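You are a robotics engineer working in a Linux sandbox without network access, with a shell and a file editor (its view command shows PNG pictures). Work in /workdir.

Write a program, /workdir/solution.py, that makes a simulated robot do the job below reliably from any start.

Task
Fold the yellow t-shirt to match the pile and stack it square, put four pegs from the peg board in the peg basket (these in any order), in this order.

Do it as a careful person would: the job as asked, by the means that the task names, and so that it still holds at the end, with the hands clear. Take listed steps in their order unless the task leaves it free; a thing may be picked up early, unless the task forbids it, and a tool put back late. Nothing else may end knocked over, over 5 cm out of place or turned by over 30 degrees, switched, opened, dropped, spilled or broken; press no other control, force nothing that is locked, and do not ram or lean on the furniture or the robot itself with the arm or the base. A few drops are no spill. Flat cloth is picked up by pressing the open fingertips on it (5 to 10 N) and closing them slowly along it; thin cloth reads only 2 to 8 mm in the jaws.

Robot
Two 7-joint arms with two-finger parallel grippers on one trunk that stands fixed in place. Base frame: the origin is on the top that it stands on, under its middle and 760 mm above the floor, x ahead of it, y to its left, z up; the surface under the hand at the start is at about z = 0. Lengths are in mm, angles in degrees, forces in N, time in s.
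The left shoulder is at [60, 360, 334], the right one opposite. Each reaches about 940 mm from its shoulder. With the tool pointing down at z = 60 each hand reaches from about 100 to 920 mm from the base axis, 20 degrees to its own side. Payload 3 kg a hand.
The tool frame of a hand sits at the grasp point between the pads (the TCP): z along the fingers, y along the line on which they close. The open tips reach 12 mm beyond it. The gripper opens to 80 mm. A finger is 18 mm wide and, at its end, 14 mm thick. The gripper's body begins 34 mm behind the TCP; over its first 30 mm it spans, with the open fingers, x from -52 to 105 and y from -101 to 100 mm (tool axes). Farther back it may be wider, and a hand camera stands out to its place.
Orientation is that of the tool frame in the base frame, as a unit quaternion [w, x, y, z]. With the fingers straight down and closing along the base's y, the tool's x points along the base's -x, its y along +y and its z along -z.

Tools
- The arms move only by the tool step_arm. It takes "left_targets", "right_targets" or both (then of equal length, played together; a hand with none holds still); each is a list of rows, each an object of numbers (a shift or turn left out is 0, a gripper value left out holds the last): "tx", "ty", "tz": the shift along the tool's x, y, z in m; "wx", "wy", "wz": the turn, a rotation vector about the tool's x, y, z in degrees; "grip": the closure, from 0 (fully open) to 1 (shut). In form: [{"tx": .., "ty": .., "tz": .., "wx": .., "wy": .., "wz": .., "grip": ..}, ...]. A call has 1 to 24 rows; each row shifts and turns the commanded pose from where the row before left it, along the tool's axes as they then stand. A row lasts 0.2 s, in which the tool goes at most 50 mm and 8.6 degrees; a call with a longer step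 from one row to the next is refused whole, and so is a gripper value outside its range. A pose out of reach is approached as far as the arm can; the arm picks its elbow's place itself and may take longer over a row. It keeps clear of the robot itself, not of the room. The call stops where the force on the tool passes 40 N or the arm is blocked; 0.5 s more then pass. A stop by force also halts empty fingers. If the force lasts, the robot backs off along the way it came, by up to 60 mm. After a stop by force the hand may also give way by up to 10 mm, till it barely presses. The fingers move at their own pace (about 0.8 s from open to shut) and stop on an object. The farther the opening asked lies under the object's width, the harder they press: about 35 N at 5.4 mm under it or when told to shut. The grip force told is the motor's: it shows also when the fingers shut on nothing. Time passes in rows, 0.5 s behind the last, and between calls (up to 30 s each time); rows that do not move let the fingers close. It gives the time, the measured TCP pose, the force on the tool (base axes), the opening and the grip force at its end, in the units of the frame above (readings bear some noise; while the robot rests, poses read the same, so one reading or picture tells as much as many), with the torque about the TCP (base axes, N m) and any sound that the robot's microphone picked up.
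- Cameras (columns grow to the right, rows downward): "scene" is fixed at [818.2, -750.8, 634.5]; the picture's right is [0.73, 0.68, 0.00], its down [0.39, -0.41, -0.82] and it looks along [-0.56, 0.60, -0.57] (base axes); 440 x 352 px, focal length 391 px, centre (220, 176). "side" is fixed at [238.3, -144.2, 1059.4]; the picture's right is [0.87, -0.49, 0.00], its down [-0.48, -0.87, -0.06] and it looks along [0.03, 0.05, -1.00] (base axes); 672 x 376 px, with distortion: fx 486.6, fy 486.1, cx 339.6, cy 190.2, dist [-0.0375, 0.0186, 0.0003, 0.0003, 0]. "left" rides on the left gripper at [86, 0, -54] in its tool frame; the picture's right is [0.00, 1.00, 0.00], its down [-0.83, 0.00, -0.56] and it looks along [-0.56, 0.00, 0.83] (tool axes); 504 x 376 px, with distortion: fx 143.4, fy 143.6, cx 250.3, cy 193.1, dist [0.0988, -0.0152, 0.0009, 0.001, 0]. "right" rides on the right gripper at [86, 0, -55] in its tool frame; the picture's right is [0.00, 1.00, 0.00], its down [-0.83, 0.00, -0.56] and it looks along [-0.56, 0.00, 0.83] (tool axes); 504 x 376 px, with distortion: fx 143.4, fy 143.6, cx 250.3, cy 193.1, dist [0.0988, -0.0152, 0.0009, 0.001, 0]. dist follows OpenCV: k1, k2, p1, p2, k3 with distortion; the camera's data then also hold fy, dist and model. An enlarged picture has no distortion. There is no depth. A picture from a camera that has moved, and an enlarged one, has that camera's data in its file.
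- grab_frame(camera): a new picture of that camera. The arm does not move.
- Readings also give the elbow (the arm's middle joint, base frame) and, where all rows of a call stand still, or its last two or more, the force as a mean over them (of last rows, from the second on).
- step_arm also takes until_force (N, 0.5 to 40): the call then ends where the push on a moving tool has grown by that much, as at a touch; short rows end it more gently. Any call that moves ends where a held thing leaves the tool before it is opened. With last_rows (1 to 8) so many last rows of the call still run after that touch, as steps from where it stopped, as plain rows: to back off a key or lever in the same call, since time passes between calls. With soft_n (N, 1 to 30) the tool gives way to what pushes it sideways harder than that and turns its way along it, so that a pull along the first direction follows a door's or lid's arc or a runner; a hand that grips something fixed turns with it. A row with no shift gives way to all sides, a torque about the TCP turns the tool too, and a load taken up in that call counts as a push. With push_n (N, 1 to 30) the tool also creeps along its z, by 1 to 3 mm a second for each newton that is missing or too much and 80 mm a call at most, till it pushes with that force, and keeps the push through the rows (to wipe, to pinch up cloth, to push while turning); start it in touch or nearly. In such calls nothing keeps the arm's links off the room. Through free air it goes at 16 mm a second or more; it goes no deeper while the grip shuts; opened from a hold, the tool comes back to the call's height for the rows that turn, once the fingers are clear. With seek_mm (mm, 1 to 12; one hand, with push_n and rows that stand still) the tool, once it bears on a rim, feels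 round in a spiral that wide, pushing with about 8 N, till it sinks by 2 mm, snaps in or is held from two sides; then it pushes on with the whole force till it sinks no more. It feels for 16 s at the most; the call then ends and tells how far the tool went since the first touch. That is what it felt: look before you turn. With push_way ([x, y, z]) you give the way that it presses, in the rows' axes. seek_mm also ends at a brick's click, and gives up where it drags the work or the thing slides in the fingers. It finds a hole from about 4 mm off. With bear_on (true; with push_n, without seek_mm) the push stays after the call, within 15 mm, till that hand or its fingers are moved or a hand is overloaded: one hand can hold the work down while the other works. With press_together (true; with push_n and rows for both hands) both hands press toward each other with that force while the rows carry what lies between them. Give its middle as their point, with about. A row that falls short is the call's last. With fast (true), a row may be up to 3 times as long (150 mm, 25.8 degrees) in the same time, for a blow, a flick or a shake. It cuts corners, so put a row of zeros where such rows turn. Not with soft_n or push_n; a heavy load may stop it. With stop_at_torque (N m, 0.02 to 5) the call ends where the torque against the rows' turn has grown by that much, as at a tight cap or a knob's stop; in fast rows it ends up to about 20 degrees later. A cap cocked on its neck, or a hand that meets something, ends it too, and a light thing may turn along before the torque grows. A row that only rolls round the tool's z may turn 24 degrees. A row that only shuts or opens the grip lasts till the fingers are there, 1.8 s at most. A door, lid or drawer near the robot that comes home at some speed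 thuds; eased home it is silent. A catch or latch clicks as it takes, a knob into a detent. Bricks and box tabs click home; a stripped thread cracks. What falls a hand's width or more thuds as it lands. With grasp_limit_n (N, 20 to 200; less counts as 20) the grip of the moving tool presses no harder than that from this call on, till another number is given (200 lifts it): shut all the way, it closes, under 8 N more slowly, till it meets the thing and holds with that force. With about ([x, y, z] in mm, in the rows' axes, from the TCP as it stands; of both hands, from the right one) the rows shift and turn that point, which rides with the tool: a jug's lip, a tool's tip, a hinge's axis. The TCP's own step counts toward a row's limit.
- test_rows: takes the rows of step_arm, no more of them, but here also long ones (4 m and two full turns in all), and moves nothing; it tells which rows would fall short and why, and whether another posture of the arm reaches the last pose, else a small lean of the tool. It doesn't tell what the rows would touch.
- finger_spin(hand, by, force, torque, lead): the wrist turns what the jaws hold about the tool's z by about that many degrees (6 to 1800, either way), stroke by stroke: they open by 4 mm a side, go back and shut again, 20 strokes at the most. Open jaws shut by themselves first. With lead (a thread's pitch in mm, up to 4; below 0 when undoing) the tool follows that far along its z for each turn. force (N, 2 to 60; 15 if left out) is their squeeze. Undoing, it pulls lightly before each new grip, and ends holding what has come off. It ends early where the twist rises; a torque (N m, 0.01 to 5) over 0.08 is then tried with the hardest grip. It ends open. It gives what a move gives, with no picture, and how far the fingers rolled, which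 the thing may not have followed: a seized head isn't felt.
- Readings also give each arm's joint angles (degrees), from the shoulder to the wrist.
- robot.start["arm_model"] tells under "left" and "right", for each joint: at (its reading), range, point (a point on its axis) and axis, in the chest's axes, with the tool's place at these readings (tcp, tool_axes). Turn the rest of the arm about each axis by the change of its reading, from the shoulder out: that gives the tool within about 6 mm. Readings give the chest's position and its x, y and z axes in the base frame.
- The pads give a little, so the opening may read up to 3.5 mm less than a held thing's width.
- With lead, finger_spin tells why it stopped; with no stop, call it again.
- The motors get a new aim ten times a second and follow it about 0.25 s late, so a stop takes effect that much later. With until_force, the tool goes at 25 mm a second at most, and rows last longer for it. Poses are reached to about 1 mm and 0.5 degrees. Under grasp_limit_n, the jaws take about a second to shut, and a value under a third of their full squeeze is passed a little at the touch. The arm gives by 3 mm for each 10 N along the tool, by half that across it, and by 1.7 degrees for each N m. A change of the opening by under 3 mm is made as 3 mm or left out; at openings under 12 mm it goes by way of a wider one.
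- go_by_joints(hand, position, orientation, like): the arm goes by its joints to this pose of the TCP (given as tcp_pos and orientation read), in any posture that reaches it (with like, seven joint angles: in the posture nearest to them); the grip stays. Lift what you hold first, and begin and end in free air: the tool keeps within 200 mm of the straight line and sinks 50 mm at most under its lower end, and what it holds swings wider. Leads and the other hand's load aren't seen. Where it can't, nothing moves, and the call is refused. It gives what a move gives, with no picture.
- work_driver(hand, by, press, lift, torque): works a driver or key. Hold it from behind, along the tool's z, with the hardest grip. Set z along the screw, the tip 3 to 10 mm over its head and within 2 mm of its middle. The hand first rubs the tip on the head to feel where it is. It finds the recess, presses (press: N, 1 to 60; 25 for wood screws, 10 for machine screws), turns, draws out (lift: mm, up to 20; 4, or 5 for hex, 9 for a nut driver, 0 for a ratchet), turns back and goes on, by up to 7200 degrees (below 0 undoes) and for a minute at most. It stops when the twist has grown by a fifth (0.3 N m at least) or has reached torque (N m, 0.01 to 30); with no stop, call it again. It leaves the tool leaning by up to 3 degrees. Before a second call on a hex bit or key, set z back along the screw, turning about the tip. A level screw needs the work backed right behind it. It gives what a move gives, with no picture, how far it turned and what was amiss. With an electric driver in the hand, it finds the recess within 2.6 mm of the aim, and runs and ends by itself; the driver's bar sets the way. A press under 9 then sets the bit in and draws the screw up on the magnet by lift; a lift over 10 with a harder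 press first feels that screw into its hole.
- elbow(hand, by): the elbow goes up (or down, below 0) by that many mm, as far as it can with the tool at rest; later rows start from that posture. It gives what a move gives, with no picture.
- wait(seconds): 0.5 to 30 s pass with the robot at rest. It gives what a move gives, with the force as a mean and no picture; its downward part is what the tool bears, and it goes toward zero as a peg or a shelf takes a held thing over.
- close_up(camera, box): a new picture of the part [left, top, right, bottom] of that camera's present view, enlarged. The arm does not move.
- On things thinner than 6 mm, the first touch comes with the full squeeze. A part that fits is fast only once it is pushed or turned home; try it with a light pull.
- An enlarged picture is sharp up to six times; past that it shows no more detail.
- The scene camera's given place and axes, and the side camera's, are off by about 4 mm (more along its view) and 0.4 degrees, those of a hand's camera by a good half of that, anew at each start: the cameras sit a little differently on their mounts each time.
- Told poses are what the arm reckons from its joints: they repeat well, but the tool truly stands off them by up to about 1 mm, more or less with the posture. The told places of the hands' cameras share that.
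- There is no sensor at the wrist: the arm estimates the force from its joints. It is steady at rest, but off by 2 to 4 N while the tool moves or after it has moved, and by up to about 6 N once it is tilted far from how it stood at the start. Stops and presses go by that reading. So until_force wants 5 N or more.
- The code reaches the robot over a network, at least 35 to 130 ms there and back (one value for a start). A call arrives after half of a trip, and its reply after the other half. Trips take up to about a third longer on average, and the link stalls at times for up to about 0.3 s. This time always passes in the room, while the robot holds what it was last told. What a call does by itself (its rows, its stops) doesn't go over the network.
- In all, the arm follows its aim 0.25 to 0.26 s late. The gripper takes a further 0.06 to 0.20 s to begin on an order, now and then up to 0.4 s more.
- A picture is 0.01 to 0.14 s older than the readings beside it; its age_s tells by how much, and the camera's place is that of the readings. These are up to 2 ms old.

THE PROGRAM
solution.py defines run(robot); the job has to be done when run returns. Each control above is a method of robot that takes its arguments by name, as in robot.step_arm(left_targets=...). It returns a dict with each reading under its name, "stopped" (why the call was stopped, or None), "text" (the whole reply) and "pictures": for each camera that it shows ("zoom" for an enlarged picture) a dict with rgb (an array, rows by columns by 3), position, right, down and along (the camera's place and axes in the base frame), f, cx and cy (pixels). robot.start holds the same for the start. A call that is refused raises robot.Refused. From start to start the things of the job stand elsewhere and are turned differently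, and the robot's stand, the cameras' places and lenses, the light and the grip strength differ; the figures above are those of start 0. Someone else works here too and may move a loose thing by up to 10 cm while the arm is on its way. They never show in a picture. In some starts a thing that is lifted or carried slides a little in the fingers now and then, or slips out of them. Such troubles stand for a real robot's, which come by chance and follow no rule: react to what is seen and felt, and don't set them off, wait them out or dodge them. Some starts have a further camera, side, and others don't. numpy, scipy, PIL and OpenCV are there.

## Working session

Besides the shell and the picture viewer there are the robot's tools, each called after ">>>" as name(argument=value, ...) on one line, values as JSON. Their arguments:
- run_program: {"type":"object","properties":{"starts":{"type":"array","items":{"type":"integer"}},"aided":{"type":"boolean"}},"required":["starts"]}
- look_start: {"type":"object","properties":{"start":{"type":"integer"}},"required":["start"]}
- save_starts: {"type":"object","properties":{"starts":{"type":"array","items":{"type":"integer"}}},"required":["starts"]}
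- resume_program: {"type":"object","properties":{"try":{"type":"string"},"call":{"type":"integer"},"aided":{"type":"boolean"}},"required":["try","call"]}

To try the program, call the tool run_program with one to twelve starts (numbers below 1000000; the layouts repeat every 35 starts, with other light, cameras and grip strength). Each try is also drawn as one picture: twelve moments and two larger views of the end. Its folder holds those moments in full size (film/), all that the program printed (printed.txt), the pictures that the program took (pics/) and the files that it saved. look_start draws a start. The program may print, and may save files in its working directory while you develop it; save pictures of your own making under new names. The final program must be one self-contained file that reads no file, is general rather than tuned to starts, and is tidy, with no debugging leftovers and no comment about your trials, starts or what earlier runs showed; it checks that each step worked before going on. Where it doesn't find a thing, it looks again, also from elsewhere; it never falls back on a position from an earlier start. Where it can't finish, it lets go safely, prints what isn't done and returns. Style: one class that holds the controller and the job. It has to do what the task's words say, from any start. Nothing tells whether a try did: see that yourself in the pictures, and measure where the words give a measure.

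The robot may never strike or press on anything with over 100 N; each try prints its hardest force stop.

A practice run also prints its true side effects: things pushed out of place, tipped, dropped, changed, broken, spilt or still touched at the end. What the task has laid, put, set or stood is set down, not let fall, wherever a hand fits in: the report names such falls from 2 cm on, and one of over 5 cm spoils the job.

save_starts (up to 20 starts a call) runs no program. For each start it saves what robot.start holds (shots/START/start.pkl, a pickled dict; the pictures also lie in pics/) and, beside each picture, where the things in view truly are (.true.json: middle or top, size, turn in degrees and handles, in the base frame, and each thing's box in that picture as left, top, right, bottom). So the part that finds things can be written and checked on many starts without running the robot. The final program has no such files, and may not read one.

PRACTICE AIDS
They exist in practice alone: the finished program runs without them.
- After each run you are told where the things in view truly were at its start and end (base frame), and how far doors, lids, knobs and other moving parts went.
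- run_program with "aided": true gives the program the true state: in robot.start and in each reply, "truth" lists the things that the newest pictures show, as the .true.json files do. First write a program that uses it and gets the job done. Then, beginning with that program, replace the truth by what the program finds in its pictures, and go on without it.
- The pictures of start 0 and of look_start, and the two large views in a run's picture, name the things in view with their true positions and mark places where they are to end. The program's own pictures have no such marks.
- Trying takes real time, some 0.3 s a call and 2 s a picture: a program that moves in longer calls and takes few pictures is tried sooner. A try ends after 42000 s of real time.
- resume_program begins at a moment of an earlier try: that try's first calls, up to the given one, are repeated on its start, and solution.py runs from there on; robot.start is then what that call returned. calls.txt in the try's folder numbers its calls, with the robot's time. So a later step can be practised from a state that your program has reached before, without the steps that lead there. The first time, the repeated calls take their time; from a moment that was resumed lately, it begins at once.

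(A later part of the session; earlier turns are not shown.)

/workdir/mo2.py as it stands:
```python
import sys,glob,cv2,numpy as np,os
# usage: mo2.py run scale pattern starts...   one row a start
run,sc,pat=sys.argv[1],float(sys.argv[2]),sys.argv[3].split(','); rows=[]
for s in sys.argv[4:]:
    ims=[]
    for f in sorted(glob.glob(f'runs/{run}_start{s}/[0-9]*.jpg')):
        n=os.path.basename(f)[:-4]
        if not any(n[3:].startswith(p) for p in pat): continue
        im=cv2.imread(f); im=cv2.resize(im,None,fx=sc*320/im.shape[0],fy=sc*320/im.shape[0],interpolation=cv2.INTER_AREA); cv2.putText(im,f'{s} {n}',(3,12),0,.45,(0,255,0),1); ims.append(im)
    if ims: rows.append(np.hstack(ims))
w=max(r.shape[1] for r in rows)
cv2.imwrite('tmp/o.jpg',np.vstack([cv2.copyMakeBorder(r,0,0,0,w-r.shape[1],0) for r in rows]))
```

View /workdir/start0/pics/000_scene.png

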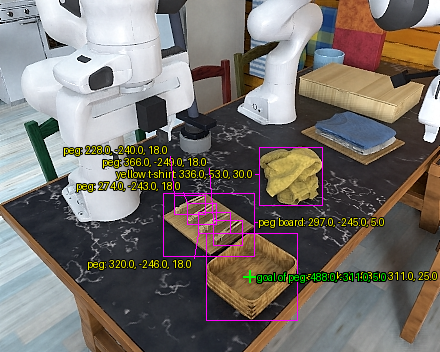

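```bash
cd /workdir; ls runs | head -80 | tr '\n' ' '; ls runs/009_start27 runs/009_start25; python3 mo2.py 009 0.75 c,end,side,hang,carry,stack 19 24 25 27; cat runs/009_start27/log.txt | cut -c1-220 | tail -70
```

```text
002_start1 004_start0 005_start0 005_start1 005_start4 005_start6 006_start0 006_start1 006_start10 006_start15 006_start19 006_start2 006_start20 006_start23 006_start28 006_start30 006_start4 006_start9 007_start0 007_start1 007_start10 007_start2 007_start21 007_start24 007_start26 007_start31 007_start4 007_start9 008_start0 008_start1 008_start10 008_start2 008_start21 008_start24 008_start26 008_start3 008_start31 008_start4 008_start6 008_start9 009_start0 009_start1 009_start15 009_start16 009_start18 009_start19 009_start2 009_start24 009_start25 009_start27 009_start3 009_start8 010_start0 010_start15 010_start16 010_start2 010_start21 010_start23 010_start24 010_start26 010_start30 010_start31 010_start4 010_start9 011_start0 011_start1 011_start15 011_start16 011_start18 011_start19 011_start2 011_start24 011_start25 011_start27 011_start3 011_start8 runs/009_start25:
01_survey.jpg
01_survey.pkl
02_c0.jpg
02_c0.pkl
03_c1.jpg
03_c1.pkl
04_c2.jpg
04_c2.pkl
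05_c3.jpg
05_c3.pkl
06_c4.jpg
06_c4.pkl
07_end.jpg
07_end.pkl
calls.txt
film
film.png
joints.txt
log.txt
pics
printed.txt
solution.py

runs/009_start27:
01_survey.jpg
01_survey.pkl
02_c0.jpg
02_c0.pkl
03_c1.jpg
03_c1.pkl
04_c2.jpg
04_c2.pkl
05_side.jpg
05_side.pkl
06_side.jpg
06_side.pkl
07_pile.jpg
07_pile.pkl
08_hang.jpg
08_hang.pkl
09_carry.jpg
09_carry.pkl
10_stack.jpg
10_stack.pkl
11_stack.jpg
11_stack.pkl
calls.txt
film
film.png
joints.txt
log.txt
pics
printed.txt
solution.py
[   9|  3.6] {'fast': True} 1 L 340 -83 560 (0 0 -0) F -0 -1 -1 w40.0 g0 j6/22 R 400 -399 340 (-0 -1 -0) F 1 0 1 w40.0 g0 j-38/-6
    red 36.0
    truth 02_c0 [[315.0, -55.0, 2.0], [370.0, -49.0, 1.0], [422.0, -149.0, 1.0], [326.0, 28.0, 1.0]] [473.0, -74.0, 4.0] 0.2 98.0
[  16|  6.2] {'fast': True} 5 L 305 19 140 (1 1 0) F 0 0 -1 w35.9 g0 j0/21 R 462 -120 140 (-2 1 -0) F 1 -2 0 w35.9 g0 j6/5
[  35|  7.6] {} 4 L 307 20 24 (-1 1 0) F 0 -1 1 w35.9 g0 j22/9 R 460 -119 23 (0 0 1) F 0 -0 1 w35.9 g0 j25/3
[ 109|  9.6] {'push_n': 7} 4 L 308 19 18 (-1 0 6) F -2 -1 6 w4.2 g38 j23/8 R 461 -118 16 (-1 -1 8) F -0 -0 6 w3.6 g38 j26/3
[ 217| 12.0] {'fast': True} 9 L 240 67 478 (0 -1 2) F 0 -0 0 w3.9 g38 j-40/11 R 238 -139 477 (2 0 3) F 0 -0 0 w3.6 g38 j-52/15
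[ 425| 17.5] {'until_force': 6} 24 L 239 176 478 (1 9 0) F 0 -5 -2 w3.9 g38 j-54/3 R 237 -249 478 (0 -8 0) F 1 5 -0 w3.6 g38 j-64/3
    taut 425.2
[ 565| 20.8] {'fast': True} 13 L 583 130 70 (-0 -0 -0) F -2 -0 0 w3.9 g39 j28/-2 R 582 -278 69 (1 3 1) F 1 2 0 w3.6 g38 j23/-2
[ 601| 22.0] {} 1 L 583 130 70 (0 0 -0) F -1 1 1 w35.9 g0 j28/-2 R 582 -279 69 (0 0 0) F 1 0 -2 w35.6 g0 j23/-2
[ 626| 24.2] {'fast': True} 8 L 342 -83 561 (-2 -0 -1) F -1 -1 -1 w39.8 g0 j6/17 R 399 -399 340 (1 -1 0) F -0 0 -1 w39.5 g0 j-38/-8
    red 1884.0
    truth 03_c1 [[380.0, 87.0, 2.0], [372.0, -176.0, 2.0], [576.0, -307.0, 1.0], [601.0, 115.0, 18.0]] [507.0, -81.0, 3.0] 0.6 47.0
[ 633| 26.4] {'fast': True} 6 L 384 85 142 (0 -2 -2) F -0 -1 0 w29.9 g0 j2/7 R 376 -173 141 (0 -0 -1) F 0 -2 0 w29.6 g0 j-8/11
[ 651| 27.8] {} 4 L 385 82 23 (0 1 1) F -1 -0 1 w29.9 g0 j22/0 R 377 -173 24 (-1 -0 0) F 0 -1 -1 w29.6 g0 j18/2
[ 712| 30.2] {'push_n': 7} 4 L 385 83 17 (-0 -1 6) F -1 0 7 w1.8 g38 j23/-1 R 377 -173 16 (-0 -0 8) F 2 -1 7 w3.1 g38 j20/1
[ 781| 33.3] {'fast': True} 9 L 588 55 478 (-0 -0 2) F -2 -1 -1 w1.8 g38 j9/5 R 590 -199 476 (-2 -2 4) F 0 2 0 w3.1 g38 j-1/6
[ 823| 35.5] {'until_force': 6} 9 L 588 83 479 (0 15 -1) F -1 -5 1 w1.8 g38 j6/5 R 590 -226 478 (-0 -16 0) F 1 2 -1 w3.1 g38 j-2/4
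    taut 308.5
[ 946| 41.0] {'fast': True} 20 L 235 117 24 (-1 -2 2) F 1 0 0 w1.8 g38 j14/-4 R 187 -154 24 (-1 3 2) F -0 -0 1 w3.1 g38 j11/22
[ 969| 42.2] {} 1 L 235 117 24 (0 0 0) F 0 1 0 w29.9 g0 j14/-4 R 187 -154 24 (0 0 0) F -0 -1 0 w30.2 g0 j11/21
[ 986| 45.4] {'fast': True} 8 L 340 -81 561 (-0 -2 -1) F 0 -1 -0 w39.8 g0 j7/28 R 400 -401 340 (0 1 -0) F 1 0 0 w40.0 g0 j-38/-11
    red 3144.0
    flat? 294.6 357.3 418.7 area 139640 red 3144.0
    truth 04_c2 [[223.0, 126.0, 3.0], [171.0, -164.0, 7.0], [505.0, -237.0, 17.0], [560.0, 116.0, 14.0]] [599.0, -136.0, 2.0] 0.9 44.0
[ 994| 48.4] {'fast': True} 7 L 561 116 140 (-2 0 -0) F 0 1 -0 w29.9 g0 j21/9 R 236 115 140 (-2 -1 -1) F -1 -0 1 w30.2 g0 j12/20
[1005| 49.8] {} 4 L 559 116 24 (0 0 0) F 1 2 0 w29.9 g0 j35/7 R 234 113 25 (-0 0 -1) F 0 0 -0 w30.2 g0 j29/12
[1052| 52.0] {'push_n': 7} 4 R 234 113 15 (-0 0 10) F 0 -1 5 w2.1 g38 j30/12 L 558 116 16 (1 -0 8) F 2 1 6 w2.1 g38 j36/7
[1134| 55.4] {} 14 L 484 -135 28 (1 -0 2) F -2 -1 1 w2.1 g38 j49/3 R 212 41 28 (1 0 2) F -0 -2 -1 w2.1 g38 j27/-13
[1156| 56.4] {} 1 L 484 -134 28 (0 -0 0) F -1 -0 0 w14.3 g0 j49/3 R 212 41 28 (-0 0 0) F 0 -1 -1 w14.0 g0 j27/-13
[1174| 57.3] {} 2 L 474 -168 32 (-0 -0 -0) F 0 0 -2 w14.3 g0 j52/3 R 203 8 32 (0 0 0) F 0 -0 -2 w14.0 g0 j25/-16
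[1201| 61.4] {'fast': True} 12 L 338 -81 559 (2 -2 1) F 1 1 0 w40.3 g0 j6/22 R 401 -400 341 (-1 -0 -1) F -0 -0 0 w40.0 g0 j-37/-5
    truth 05_side [[197.0, 41.0, 13.0], [172.0, -161.0, 7.0], [505.0, -236.0, 17.0], [485.0, -148.0, 11.0]] [598.0, -133.0, 2.0] 0.7 44.0
[1209| 63.7] {'fast': True} 7 L 276 -120 384 (-87 -55 -245) F -1 -0 -2 w30.2 g0 j0/25 R 448 -342 254 (62 76 -114) F -1 -2 0 w30.2 g0 j-23/-26
[1212| 65.6] joints left L 189 -175 140 (-0 0 0) F -2 -0 0 w30.2 g0 j17/14
[1217| 67.6] joints right R 511 -266 140 (0 0 -0) F 1 -1 1 w30.2 g0 j5/-10
[1228| 69.0] {} 4 L 188 -175 24 (1 0 -0) F 0 -0 0 w30.2 g0 j33/10 R 511 -267 24 (-0 0 -0) F -0 0 -1 w30.2 g0 j24/-3
[1362| 75.2] {'push_n': 7} 4 L 189 -176 16 (-0 1 9) F 0 0 6 w2.9 g6 j34/10 R 512 -266 15 (-1 -0 9) F -0 -0 8 w3.1 g9 j26/-3
[1403| 77.0] {} 6 L 219 -73 27 (-0 -1 3) F 0 -1 -0 w2.9 g5 j30/26 R 538 -172 28 (2 0 2) F 2 -2 1 w2.9 g8 j32/-15
[1421| 78.0] {} 1 L 218 -73 27 (0 0 0) F 0 -0 -0 w13.8 g0 j30/26 R 539 -172 28 (-1 0 0) F 2 -1 2 w13.8 g0 j32/-15
[1440| 79.0] {} 2 L 228 -39 31 (0 -0 -0) F -1 -1 -0 w13.8 g0 j28/27 R 548 -138 32 (1 0 -0) F 2 -1 0 w13.8 g0 j34/-13
[1464| 82.5] {'fast': True} 13 L 341 -83 560 (-1 -0 0) F 2 1 -0 w39.8 g0 j-31/86 R 402 -400 339 (-2 0 1) F 1 -0 0 w39.8 g0 j-45/-34
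[1474| 86.6] joints left L 340 -83 560 (0 0 -0) F 0 -1 -1 w39.8 g0 j6/3
    strip [385.4, -80.8] -16.2 423.4 196.2
    truth 06_side [[194.0, 37.0, 12.0], [185.0, -71.0, 17.0], [529.0, -145.0, 18.0], [482.0, -157.0, 11.0]] [596.0, -141.0, 2.0] 0.6 50.0
[1483| 89.2] {'fast': True} 5 L 381 289 478 (-1 1 2) F -1 -1 1 w39.8 g0 j-41/-19 R 400 -400 340 (-0 0 0) F 2 -1 0 w39.8 g0 j-45/-34
    pile [391.3, 281.4] -6.5 203.2 171.3 {'name': 'folded blue t-shirt', 'centre': [387.0, 281.0, 41.0], 'size': [189.0, 229.0, 21.0], 'yaw': 83.0, 'tilt': 0, 'foot_top_z': [31.0, 52.0]}
    truth 07_pile [[194.0, 37.0, 12.0], [185.0, -71.0, 17.0], [529.0, -145.0, 18.0], [482.0, -157.0, 11.0]] [596.0, -141.0, 2.0] 0.6 50.0
[1492| 91.8] {'fast': True} 5 L 340 -81 560 (-0 -2 -0) F 0 -0 -0 w39.8 g0 j6/2 R 400 -399 340 (0 -1 -0) F -0 0 0 w39.8 g0 j-45/-34
[1501| 96.0] {'fast': True} 6 L 579 -57 140 (2 1 0) F -2 0 -0 w39.8 g0 j46/49 R 560 -192 140 (1 -1 0) F -0 1 1 w39.8 g0 j17/-33
[1516| 97.6] {} 4 L 580 -56 29 (0 -0 1) F -1 1 1 w39.8 g0 j64/52 R 561 -194 30 (-0 1 -0) F -1 0 1 w39.8 g0 j32/-22
[1657|103.8] {'push_n': 7} 4 L 580 -56 17 (-0 1 12) F -1 -0 7 w4.7 g12 j65/51 R 561 -194 17 (-1 -0 13) F -1 -0 7 w0.0 g30 j34/-21
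    MISSED ['right']
[1708|105.9] {} 1 R 562 -194 18 (-0 0 -1) F 1 0 1 w39.8 g0 j34/-21
[1749|107.8] {} 3 R 560 -194 26 (1 1 4) F 1 1 -0 w40.0 g0 j33/-21
[1807|110.2] {'push_n': 7} 4 R 560 -193 18 (-0 -1 8) F 1 1 5 w4.2 g38 j34/-20
[1893|114.0] {} 12 L 390 -1 486 (-1 0 1) F 0 -0 -2 w4.4 g12 j34/120 R 367 -137 484 (1 -0 3) F -0 0 -0 w3.9 g38 j-34/-16
    truth 08_hang [[349.0, -25.0, 93.0], [340.0, -77.0, 92.0], [360.0, -87.0, 453.0], [360.0, -111.0, 407.0]] [395.0, -77.0, 484.0] 0.1 490.0
[1961|117.8] {} 12 L 313 359 480 (1 1 2) F 1 -2 1 w4.4 g12 j83/148 R 297 222 482 (1 1 0) F 1 0 -1 w3.9 g38 j13/0
    truth 09_carry [[259.0, 343.0, 88.0], [250.0, 274.0, 89.0], [287.0, 271.0, 449.0], [286.0, 247.0, 403.0]] [321.0, 283.0, 480.0] 0.1 485.0
[2103|123.9] {} 19 L 312 360 94 (-2 0 -0) F 1 1 0 w4.4 g12 j39/91 R 295 225 93 (0 -2 1) F 2 -0 1 w3.9 g38 j33/-11
[2135|125.1] {} 1 L 312 360 94 (0 0 0) F 0 2 0 w36.4 g0 j39/91 R 295 224 93 (0 0 -0) F 2 -0 1 w35.9 g0 j33/-11
[2179|128.6] {'fast': True} 11 L 378 290 479 (2 0 1) F 1 -1 -0 w40.3 g0 j46/151 R 399 -399 343 (1 -1 -3) F -1 0 1 w39.8 g0 j-50/-39
[2193|134.8] joints left L 380 290 480 (-0 0 -0) F 0 -1 -1 w40.3 g0 j-38/0
    stack [363.0, 291.6] -2.0 189.9 182.6 {'name': 'folded blue t-shirt', 'centre': [387.0, 281.0, 41.0], 'size': [189.0, 229.0, 21.0], 'yaw': 83.0, 'tilt': 0, 'foot_top_z': [31.0, 52.0]}
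    truth 10_stack [[264.0, 336.0, 46.0], [264.0, 257.0, 58.0], [307.0, 272.0, 75.0], [352.0, 244.0, 74.0]] [290.0, 286.0, 86.0] 0.2 110.0
[2198|136.7] {'fast': True} 5 L 338 -83 561 (2 -0 -1) F 0 0 -0 w40.3 g0 j7/31 R 400 -400 340 (-0 -0 -0) F 0 -1 0 w39.8 g0 j-49/-39
    truth 11_stack [[264.0, 336.0, 46.0], [264.0, 257.0, 58.0], [307.0, 272.0, 75.0], [352.0, 244.0, 74.0]] [290.0, 286.0, 86.0] 0.2 110.0
    {'name': 'yellow t-shirt', 'centre': [361.0, 286.0, 68.0], 'corners': [[265.0, 219.0, 56.0], [455.0, 209.0, 69.0], [460.0, 373.0, 66.0], [263.0, 377.0, 46.0]], 'top_z': 110.0, 'own_corners': [[264.0, 336.0, 46.0], [2
```

View /workdir/tmp/o.jpg

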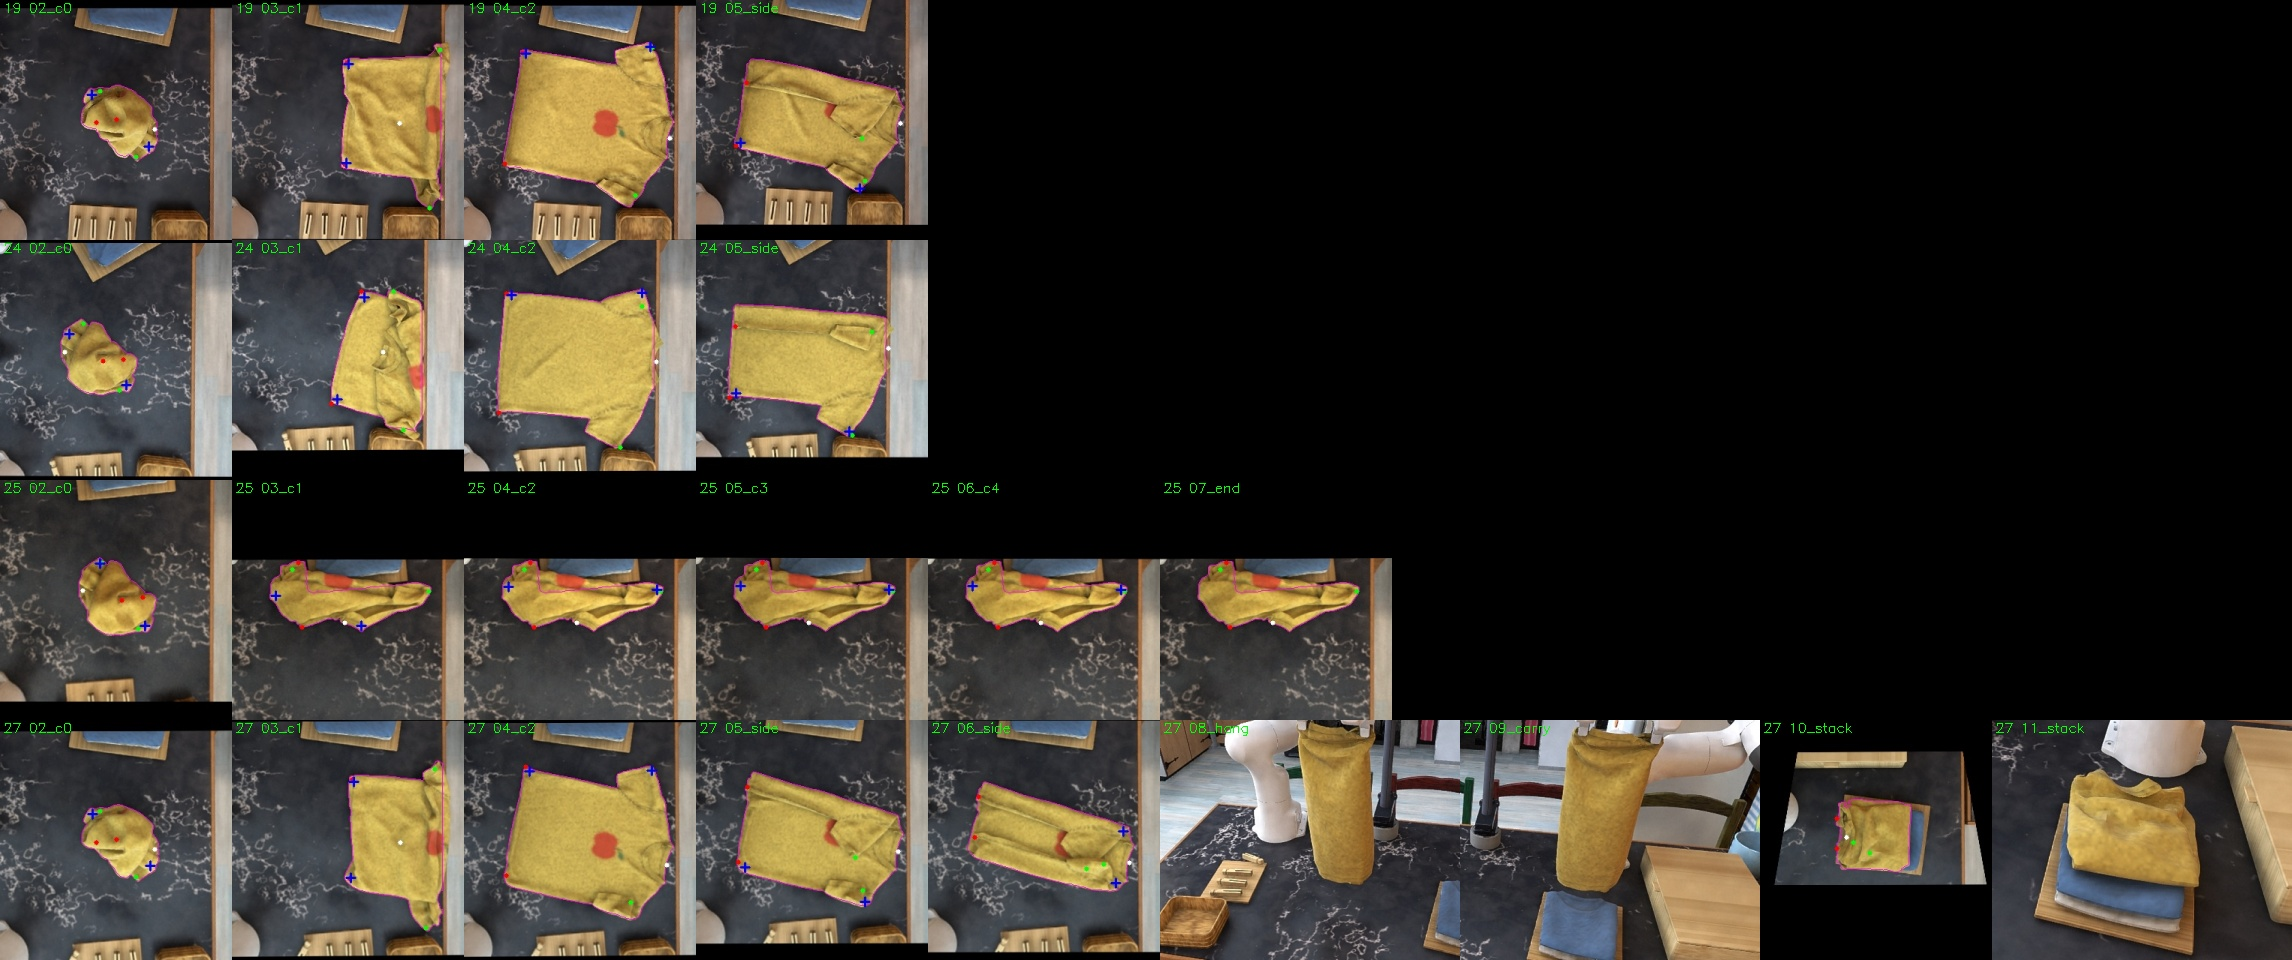

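```bash
cd /workdir; tail -1 runs/009_start27/log.txt; cat runs/009_start27/printed.txt | tail -20; python3 mo2.py 011 0.62 c,end 0 1 2 3 8 15 16 18; cp tmp/o.jpg tmp/o2.jpg; python3 mo2.py 010 0.62 c,end 4 9 21 23 26 30 31; cp tmp/o.jpg tmp/o3.jpg;  python3 mo2.py 009 0.75 c,end,side,hang,carry,stack 19 24 25 27
```

```text
    {'name': 'yellow t-shirt', 'centre': [361.0, 286.0, 68.0], 'corners': [[265.0, 219.0, 56.0], [455.0, 209.0, 69.0], [460.0, 373.0, 66.0], [263.0, 377.0, 46.0]], 'top_z': 110.0, 'own_corners': [[264.0, 336.0, 46.0], [264.0, 257.0, 58.0], [307.0, 272.0, 75.0], [352.0, 244.0, 74.0]], 'lies_open': 0.24, 'neck': [290.0, 286.0, 86.0]}Traceback (most recent call last):
  File "/workdir/mo2.py", line 11, in <module>
    w=max(r.shape[1] for r in rows)
ValueError: max() iterable argument is empty
```

View /workdir/tmp/o2.jpg

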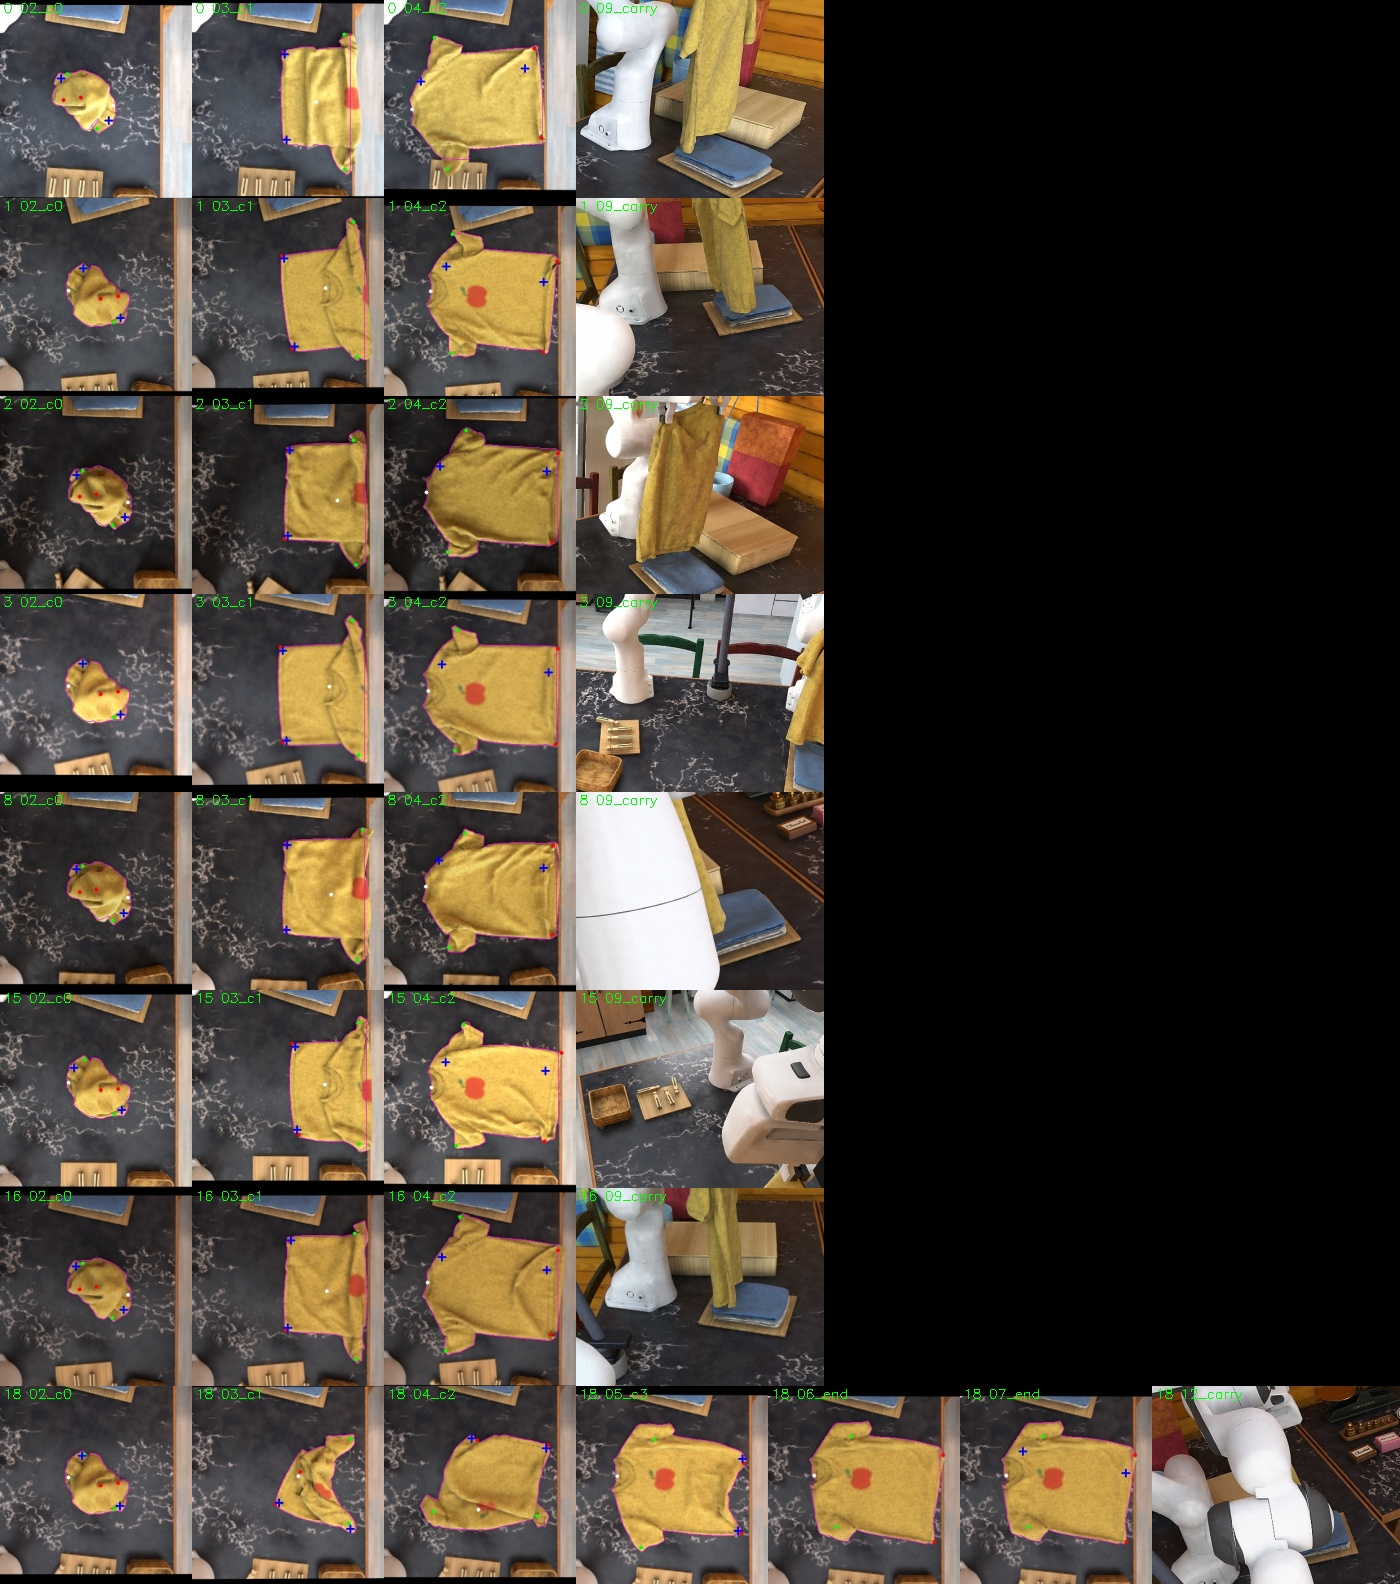

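```bash
cd /workdir; python3 mo2.py 008 0.6 c,end,h,s 4 6 9 10 21 26 31; ls runs/008_start4 runs/010_start4; cat tmp/pf4.py; cat tmp/pg4.py | head -60
```

```text
runs/008_start4:
01_survey.jpg
01_survey.pkl
02_c0.jpg
02_c0.pkl
03_c1.jpg
03_c1.pkl
04_c2.jpg
04_c2.pkl
05_c3.jpg
05_c3.pkl
06_c4.jpg
06_c4.pkl
07_c5.jpg
07_c5.pkl
08_end.jpg
08_end.pkl
calls.txt
film
film.png
joints.txt
log.txt
pics
printed.txt
solution.py

runs/010_start4:
01_survey.jpg
01_survey.pkl
02_pile.jpg
02_pile.pkl
calls.txt
film
film.png
joints.txt
log.txt
pics
printed.txt
solution.py
import sys,glob,pickle,time; sys.path[:0]=['/workdir/src','/workdir/dev']; import tv; from a_geo import *
F=sorted(f for f in glob.glob('/workdir/runs/0[01][0-9]_start*/*.pkl') if f.split('/')[-1][3:].startswith(('c1','c2','c3','c4','c5','end')) and f.split('/')[-2][:3]>='008')
seen_=set(); ims=[]
for f in F:
    d=pickle.load(open(f,'rb')); t=tv.tr(d,'yellow'); key=(f.split('/')[-2],d['time'])
    if not t or key in seen_: continue
    seen_.add(key); th=np.unpackbits(d['things'])[:240000].reshape(600,400)>0
    image,seen=flatten(d['pic'],6); warm,blue,hue=tones(image,seen); bare=~grow(th,4)&(X<d['edge']-7)
    level=np.median(hue[grow(warm&bare,-6)&(hue>.62)]); red=warm&(hue<.3)
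    yellow=warm&((hue>level-.08)|red)&(X<d['edge']+30); core=parts(grow(yellow,4,-8,4),3000)[0]
    m=parts(grow(core|warm&bare&grow(core,14),-2,2),3000)[0]
    oc=np.array(t['own_corners'])[:,:2]; n=np.array(t['neck'][:2]); p=f.split('/'); name=p[-2][1:3]+'/'+p[-2][9:]+' '+p[-1][3:-4]
    H=sorted([h for h in straight_ends(m) if min(max(norm(h[1]-oc[i]),norm(h[2]-oc[1-i])) for i in (0,1))<70],key=lambda h:h[0])
    if not H: continue
    _,p,q,way=H[0]; t0=time.time(); S=pattern(m,(p+q)/2,way); a=angle(S['neck']-S['hem']); L=norm(S['neck']-S['hem'])
    r,g,b=np.moveaxis(image,2,0); red=grow(m,-4)&(hue<.3)&warm; leaf=grow(m,-6)&(g>1.0*r)&grow(red,30)
    lv=((GRID[leaf].mean(0)-GRID[red].mean(0))@heading(way)).round() if leaf.sum()>3 else None
    print(name,'W %.0f L %.0f skew %d fit %.1f neck err'%(S['width'],L,S['skew'],S['misfit']),((n-S['neck'])@axes(a).T).round(),'area %d red %d leaf %d'%(area(m),area(red),area(leaf)),lv,round(time.time()-t0,2))
    im=np.ascontiguousarray(image[...,::-1].astype(np.uint8)); cv2.drawContours(im,cv2.findContours(m.astype(np.uint8),0,1)[0],-1,(255,0,255),1); ims.append(tv.label(cv2.resize(im[::-1][150:480,50:360],None,fx=.6,fy=.6,interpolation=3),name))
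tv.sheet(ims[:60],10)
import sys; sys.path[:0]=['/workdir/tmp']; from pg2 import *
def pegs(pic,c,r,angles,avoid,step=2.):
    g=patch(c,r,step); im,seen=flatten(pic,22,g); warm,_,hue=Base.tones(im,seen); free=avoid(g)
    red,green,blue=np.moveaxis(np.log(im+4),2,0); wood=warm&free
    tint=np.clip((green-blue)/np.median((green-blue)[wood])*5-1.2,0,1)
    pale=(np.clip(blue-np.median(blue[wood]),0,.55)*tint*free).astype(np.float32)
    pale=cv2.morphologyEx(pale,cv2.MORPH_CLOSE,cv2.getStructuringElement(cv2.MORPH_ELLIPSE,(int(8/step)|1,)*2))
    best=np.full(pale.shape,-9.); turn=np.zeros(pale.shape)
    for a in angles:
        f=lambda *b:cv2.filter2D(pale,-1,bar(a,*b,60,step),borderType=cv2.BORDER_CONSTANT)
        s=[f(u,u+28,-7,7)-np.maximum(f(u,u+28,-18,-11),f(u,u+28,11,18)) for u in(-42,-14,14)]
        s+=[f(30,42,-7,7)-f(47,56,-7,7),f(-42,-30,-7,7)-f(-56,-47,-7,7)]
        sc=np.mean(s,0)*.6+np.min(s,0)*.4; turn[sc>best]=a; best=np.maximum(best,sc)
    out=[]
    for _ in range(6):
        i=np.unravel_index(best.argmax(),best.shape); out.append((best[i],g[i],turn[i]))
        d=g-g[i]; best[(abs(d@heading(turn[i]))<60)&(abs(d@heading(turn[i]+90))<20)]=-9
    return out,pale
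ims=[]
for f in sorted(glob.glob('/workdir/runs/006_start*/pegs_right.pkl')):
    d=dict(zip(('pic','truth','r'),pickle.load(open(f,'rb')))); T=[t for t in d['truth'] if t['name']=='peg' and 'centre' in t]; t0=time.time()
    st=int(f.split('/')[-2][9:]); edge=575 if st in(0,4,9,24,31) else 626; b=tr(d,'peg basket')
    avoid=lambda g:(g[...,0]<edge-20)&((abs((g-b['centre'][:2])@heading(b['yaw']))>88)|(abs((g-b['centre'][:2])@heading(b['yaw']+90))>78))
    out,pale=pegs(d['pic'],(380,-360),240,np.arange(0,180,5),avoid); res=[]
    for s,p,a in out:
        t=min(T,key=lambda t:norm(p-t['centre'][:2])); e=p-t['centre'][:2]
        res.append('%.2f(%d,%d,%d)'%(s,e@heading(a),e@heading(a+90),wrap(a-t['yaw'],0,180)) if norm(e)<30 else '%.2f--'%s)
    print(st,*res,round(time.time()-t0,1)); ims.append(cv2.cvtColor(np.clip(pale[::-1]*450,0,255).astype(np.uint8),8))
sheet(ims,6)
```

View /workdir/tmp/o.jpg

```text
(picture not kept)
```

```bash
cd /workdir; cat dev/tv.py; grep -n "turn\|def open_out" -A0 dev/e5.py | head; sed -n '/def open_out/,/def frame/p' dev/e5.py | head -40; cat dev/kin.py | head -50; ls tmp
```

```text
import sys,pickle,glob,numpy as np,cv2
sys.path[:0]=['/workdir/dev']; from core import *
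def load(f): return pickle.load(open(glob.glob('/workdir/runs/'+f+'.pkl')[0],'rb'))
def tr(d,name): 
    r=[t for t in d['truth'] or [] if t['name'].startswith(name) and 'centre' in t]; return r[0] if r else None
def top(d,c,a,w,h,z,sc=1.0):
    X,Y=np.meshgrid(np.arange(-w/2,w/2,1/sc),np.arange(h/2,-h/2,-1/sc)); g=np.asarray(c)[:2]+X[...,None]*heading(a)+Y[...,None]*heading(a+90)
    im=np.ascontiguousarray(flatten(d['pic'],z,g)[0].astype(np.uint8)[:,:,::-1])
    px=lambda p:(int(((np.array(p[:2])-c[:2])@heading(a)+w/2)*sc),int((h/2-(np.array(p[:2])-c[:2])@heading(a+90))*sc))
    return im,px
def sheet(ims,n,out='/workdir/tmp/o.jpg'):
    h=max(i.shape[0] for i in ims); w=max(i.shape[1] for i in ims); ims=[cv2.copyMakeBorder(i,0,h-i.shape[0],0,w-i.shape[1],0) for i in ims]
    while len(ims)%n: ims.append(ims[0]*0)
    cv2.imwrite(out,np.vstack([np.hstack(ims[i:i+n]) for i in range(0,len(ims),n)]))
def label(im,t): cv2.putText(im,t,(3,13),0,.45,(0,255,0),1); return im
2:    def park(s, h): return dict(pos=[400, SIDE[h]*400, 340], yaw=-SIDE[h]*80, grip=0.5)
--
4:        dy = abs(p[1]-SHOULDER[h][1]); return [np.clip(60+np.sqrt(max(335**2-dy**2, 0)), p[0], p[0]+80), p[1], z]
5:    def view(s, h, x=340, y=None, z=560): return dict(pos=[x, (s.mid if y is None else y)-SIDE[h]*10, z], yaw=-SIDE[h]*90, lean=(0, SIDE[h]*15), grip=0.5)
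6:    def area(s, x0=60, x1=660, w=310, y=None): return [[x, (s.mid if y is None else y)+d, 0] for x in (x0, x1) for d in (-w, w)]
--
34:        return m
--
47:    def held(s, h): return s.reading[h+'_gripper_width'] > 1.0
--
    def open_out(s):
        s.ends = None; last = None
        for k in range(7):
            if s.reading['time_s'] > 125: break
            try:
                m = s.look('c%d' % k); hem = s.hem(m); s.note('red', s.red)
                if last == 'hem' and s.flat(m) and s.red < 500:
                    s.keep(*s.last); return m
                pair = hem or s.choose(m); s.keep(*s.last, marks=pair, ends=s.ends, last=last)
                if hem:
                    p, q = hem
                    if last == 'turn': swap = norm(p-s.ends[0]) < norm(q-s.ends[0])
                    else: swap = ((GRID[m].mean(0)-p) @ heading(angle(p-q)-90) < 0) != (s.red >= 500)
                    if swap: p, q = q, p
                    if abs(wrap(angle(p-q)-90)) < 108: last = 'hem'; s.lay_by_hem(p, q)
                    else: last = 'turn'; s.turn(q, p)
                else: last = 'spread'; s.spread(*pair)
            except Trouble as e:
                s.note('TROUBLE', str(e)); last = None; s.recover()
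        m = s.look('end'); s.keep(*s.last, ends=s.ends, last=last)
        return m if last == 'hem' and s.flat(m) else None
    swapfold = False; toe = 0
    def flip(s, spots, goals, gap=30, z=24, low=32):
        s.pinch(spots, gap=gap, z=z)
        P = {h: s.tcp(h)[:2] for h in spots}; legs = []
        for t in np.radians([25, 55, 90, 125, 155, 180]):
            legs.append(dict({h: dict(pos=at(P[h]+(goals[h]-P[h])*(1-np.cos(t))/2, 18+(low-18)*t/np.pi+0.40*norm(goals[h]-P[h])*np.sin(t))) for h in spots}, speed=180))
        s.go(*legs); s.let_go(gap)
    def fold(s, m):
        t = s.thing('yellow'); oc = np.array(t['own_corners'])[:, :2]; n = np.array(t['neck'][:2])
        o = oc[:2].mean(0); a = angle(n-o); ev, eu = heading(a), heading(a+90); f = 95
        for near in HANDS:
            sd = SIDE[near]; far = OTHER[near]; ring = outline(m); U, V = (ring-o) @ eu*sd, (ring-o) @ ev
            hem = ring[np.argmax(U-V)]+ev*12-eu*sd*13
            tip = ring[np.argmax(np.where(V > 230, U, 0))]; P = GRID[m]; tip = tip+unit(P[norm(P-tip, axis=1) < 45].mean(0)-tip)*18
            spots = {near: (hem, a-sd*90), far: (tip, a+sd*90)} if s.swapfold else {far: (hem, a+sd*90), near: (tip, a-sd*90)}
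            goals = {h: p-2*((p-o) @ eu*sd-f)*eu*sd for h, (p, _) in spots.items()}
            s.keep(*s.last, marks=[hem, tip, *goals.values()])
            s.flip(spots, goals); m = s.look('side', 10)
        c, a, L, W = rectangle(m, a); ev, eu = heading(a), heading(a+90); s.note('strip', c, a, L, W)
import numpy as np, pickle
from scipy.spatial.transform import Rotation as Rot
from scipy.optimize import least_squares
M = pickle.load(open('/workdir/shots/0/start.pkl','rb'))['arm_model']
def down(yaw=0.0, pitch=0.0, roll=0.0):
    return Rot.from_euler('ZYX', [yaw, -pitch, roll], degrees=True).as_matrix() @ np.diag([-1.0, 1.0, -1.0])
def rod(a,t):
    K=np.array([[0,-a[2],a[1]],[a[2],0,-a[0]],[-a[1],a[0],0]]); return np.eye(3)+np.sin(t)*K+(1-np.cos(t))*K@K
def fk(h,q):
    m=M[h]; R=np.eye(3); t=np.zeros(3); pts=[]; ax=[]
    for i in range(7):
        a=np.array(m['axis'][i]); a/=np.linalg.norm(a); p=np.array(m['point'][i]); pts.append(R@p+t+[0,0,334]); ax.append(R@a)
        Q=rod(a,np.radians(q[i]-m['at'][i])); t=t+R@(p-Q@p); R=R@Q
    return R@np.array(m['tcp'])+t+[0,0,334], R@np.array(m['tool_axes']).T, np.array(pts), np.array(ax)
def ik(h,P,R,q0=None,margin=4):
    rg=np.array(M[h]['range']); lo,hi=rg[:,0]+margin,rg[:,1]-margin
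    q=np.array(M[h]['at'] if q0 is None else q0,float)
    for it in range(80):
        p,Q,pts,ax=fk(h,q); e=np.r_[(P-p)/300,Rot.from_matrix(R@Q.T).as_rotvec()]
        if np.linalg.norm(e)<2e-3: break
        J=np.vstack([np.cross(ax,p-pts).T/300,ax.T]); free=np.ones(7)
        for _ in range(3):
            Jf=J*free; d=np.degrees(Jf.T@np.linalg.solve(Jf@Jf.T+1e-3*np.eye(6),e))
            bad=((q<=lo)&(d<0))|((q>=hi)&(d>0))
            if not bad.any(): break
            free[bad]=0
        q=np.clip(q+d*min(1,15/np.abs(d).max()),lo,hi)
    return q,np.linalg.norm(e)*300
if __name__=='__main__':
    for z in (15,100,300,560):
        for pitch in (0,-20):
            print('z',z,'pitch',pitch,end=': ')
            for r in (180,210,240,270,300,330,700,750,800,850):
                u=np.array([.6,.8]); q,e=ik('right',np.r_[np.array([60,-360])+u*r,z],down(53,pitch if r<500 else -pitch))
                print(r,'%d(%d,%d)'%(e,q[3],q[5]),end=' ')
            print()
a.png
all.py
b.png
dry
dry5.py
dry6.py
dry8.py
hang.py
heap.py
k.py
m_scene0.png
m_scene1.png
m_scene2.png
m_side0.png
m_side1.png
m_side2.png
o.jpg
o1.jpg
o2.jpg
o3.jpg
pf.py
pf2.py
pf3.py
pf4.py
pg.py
pg2.py
pg3.py
pg4.py
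pk.py
```

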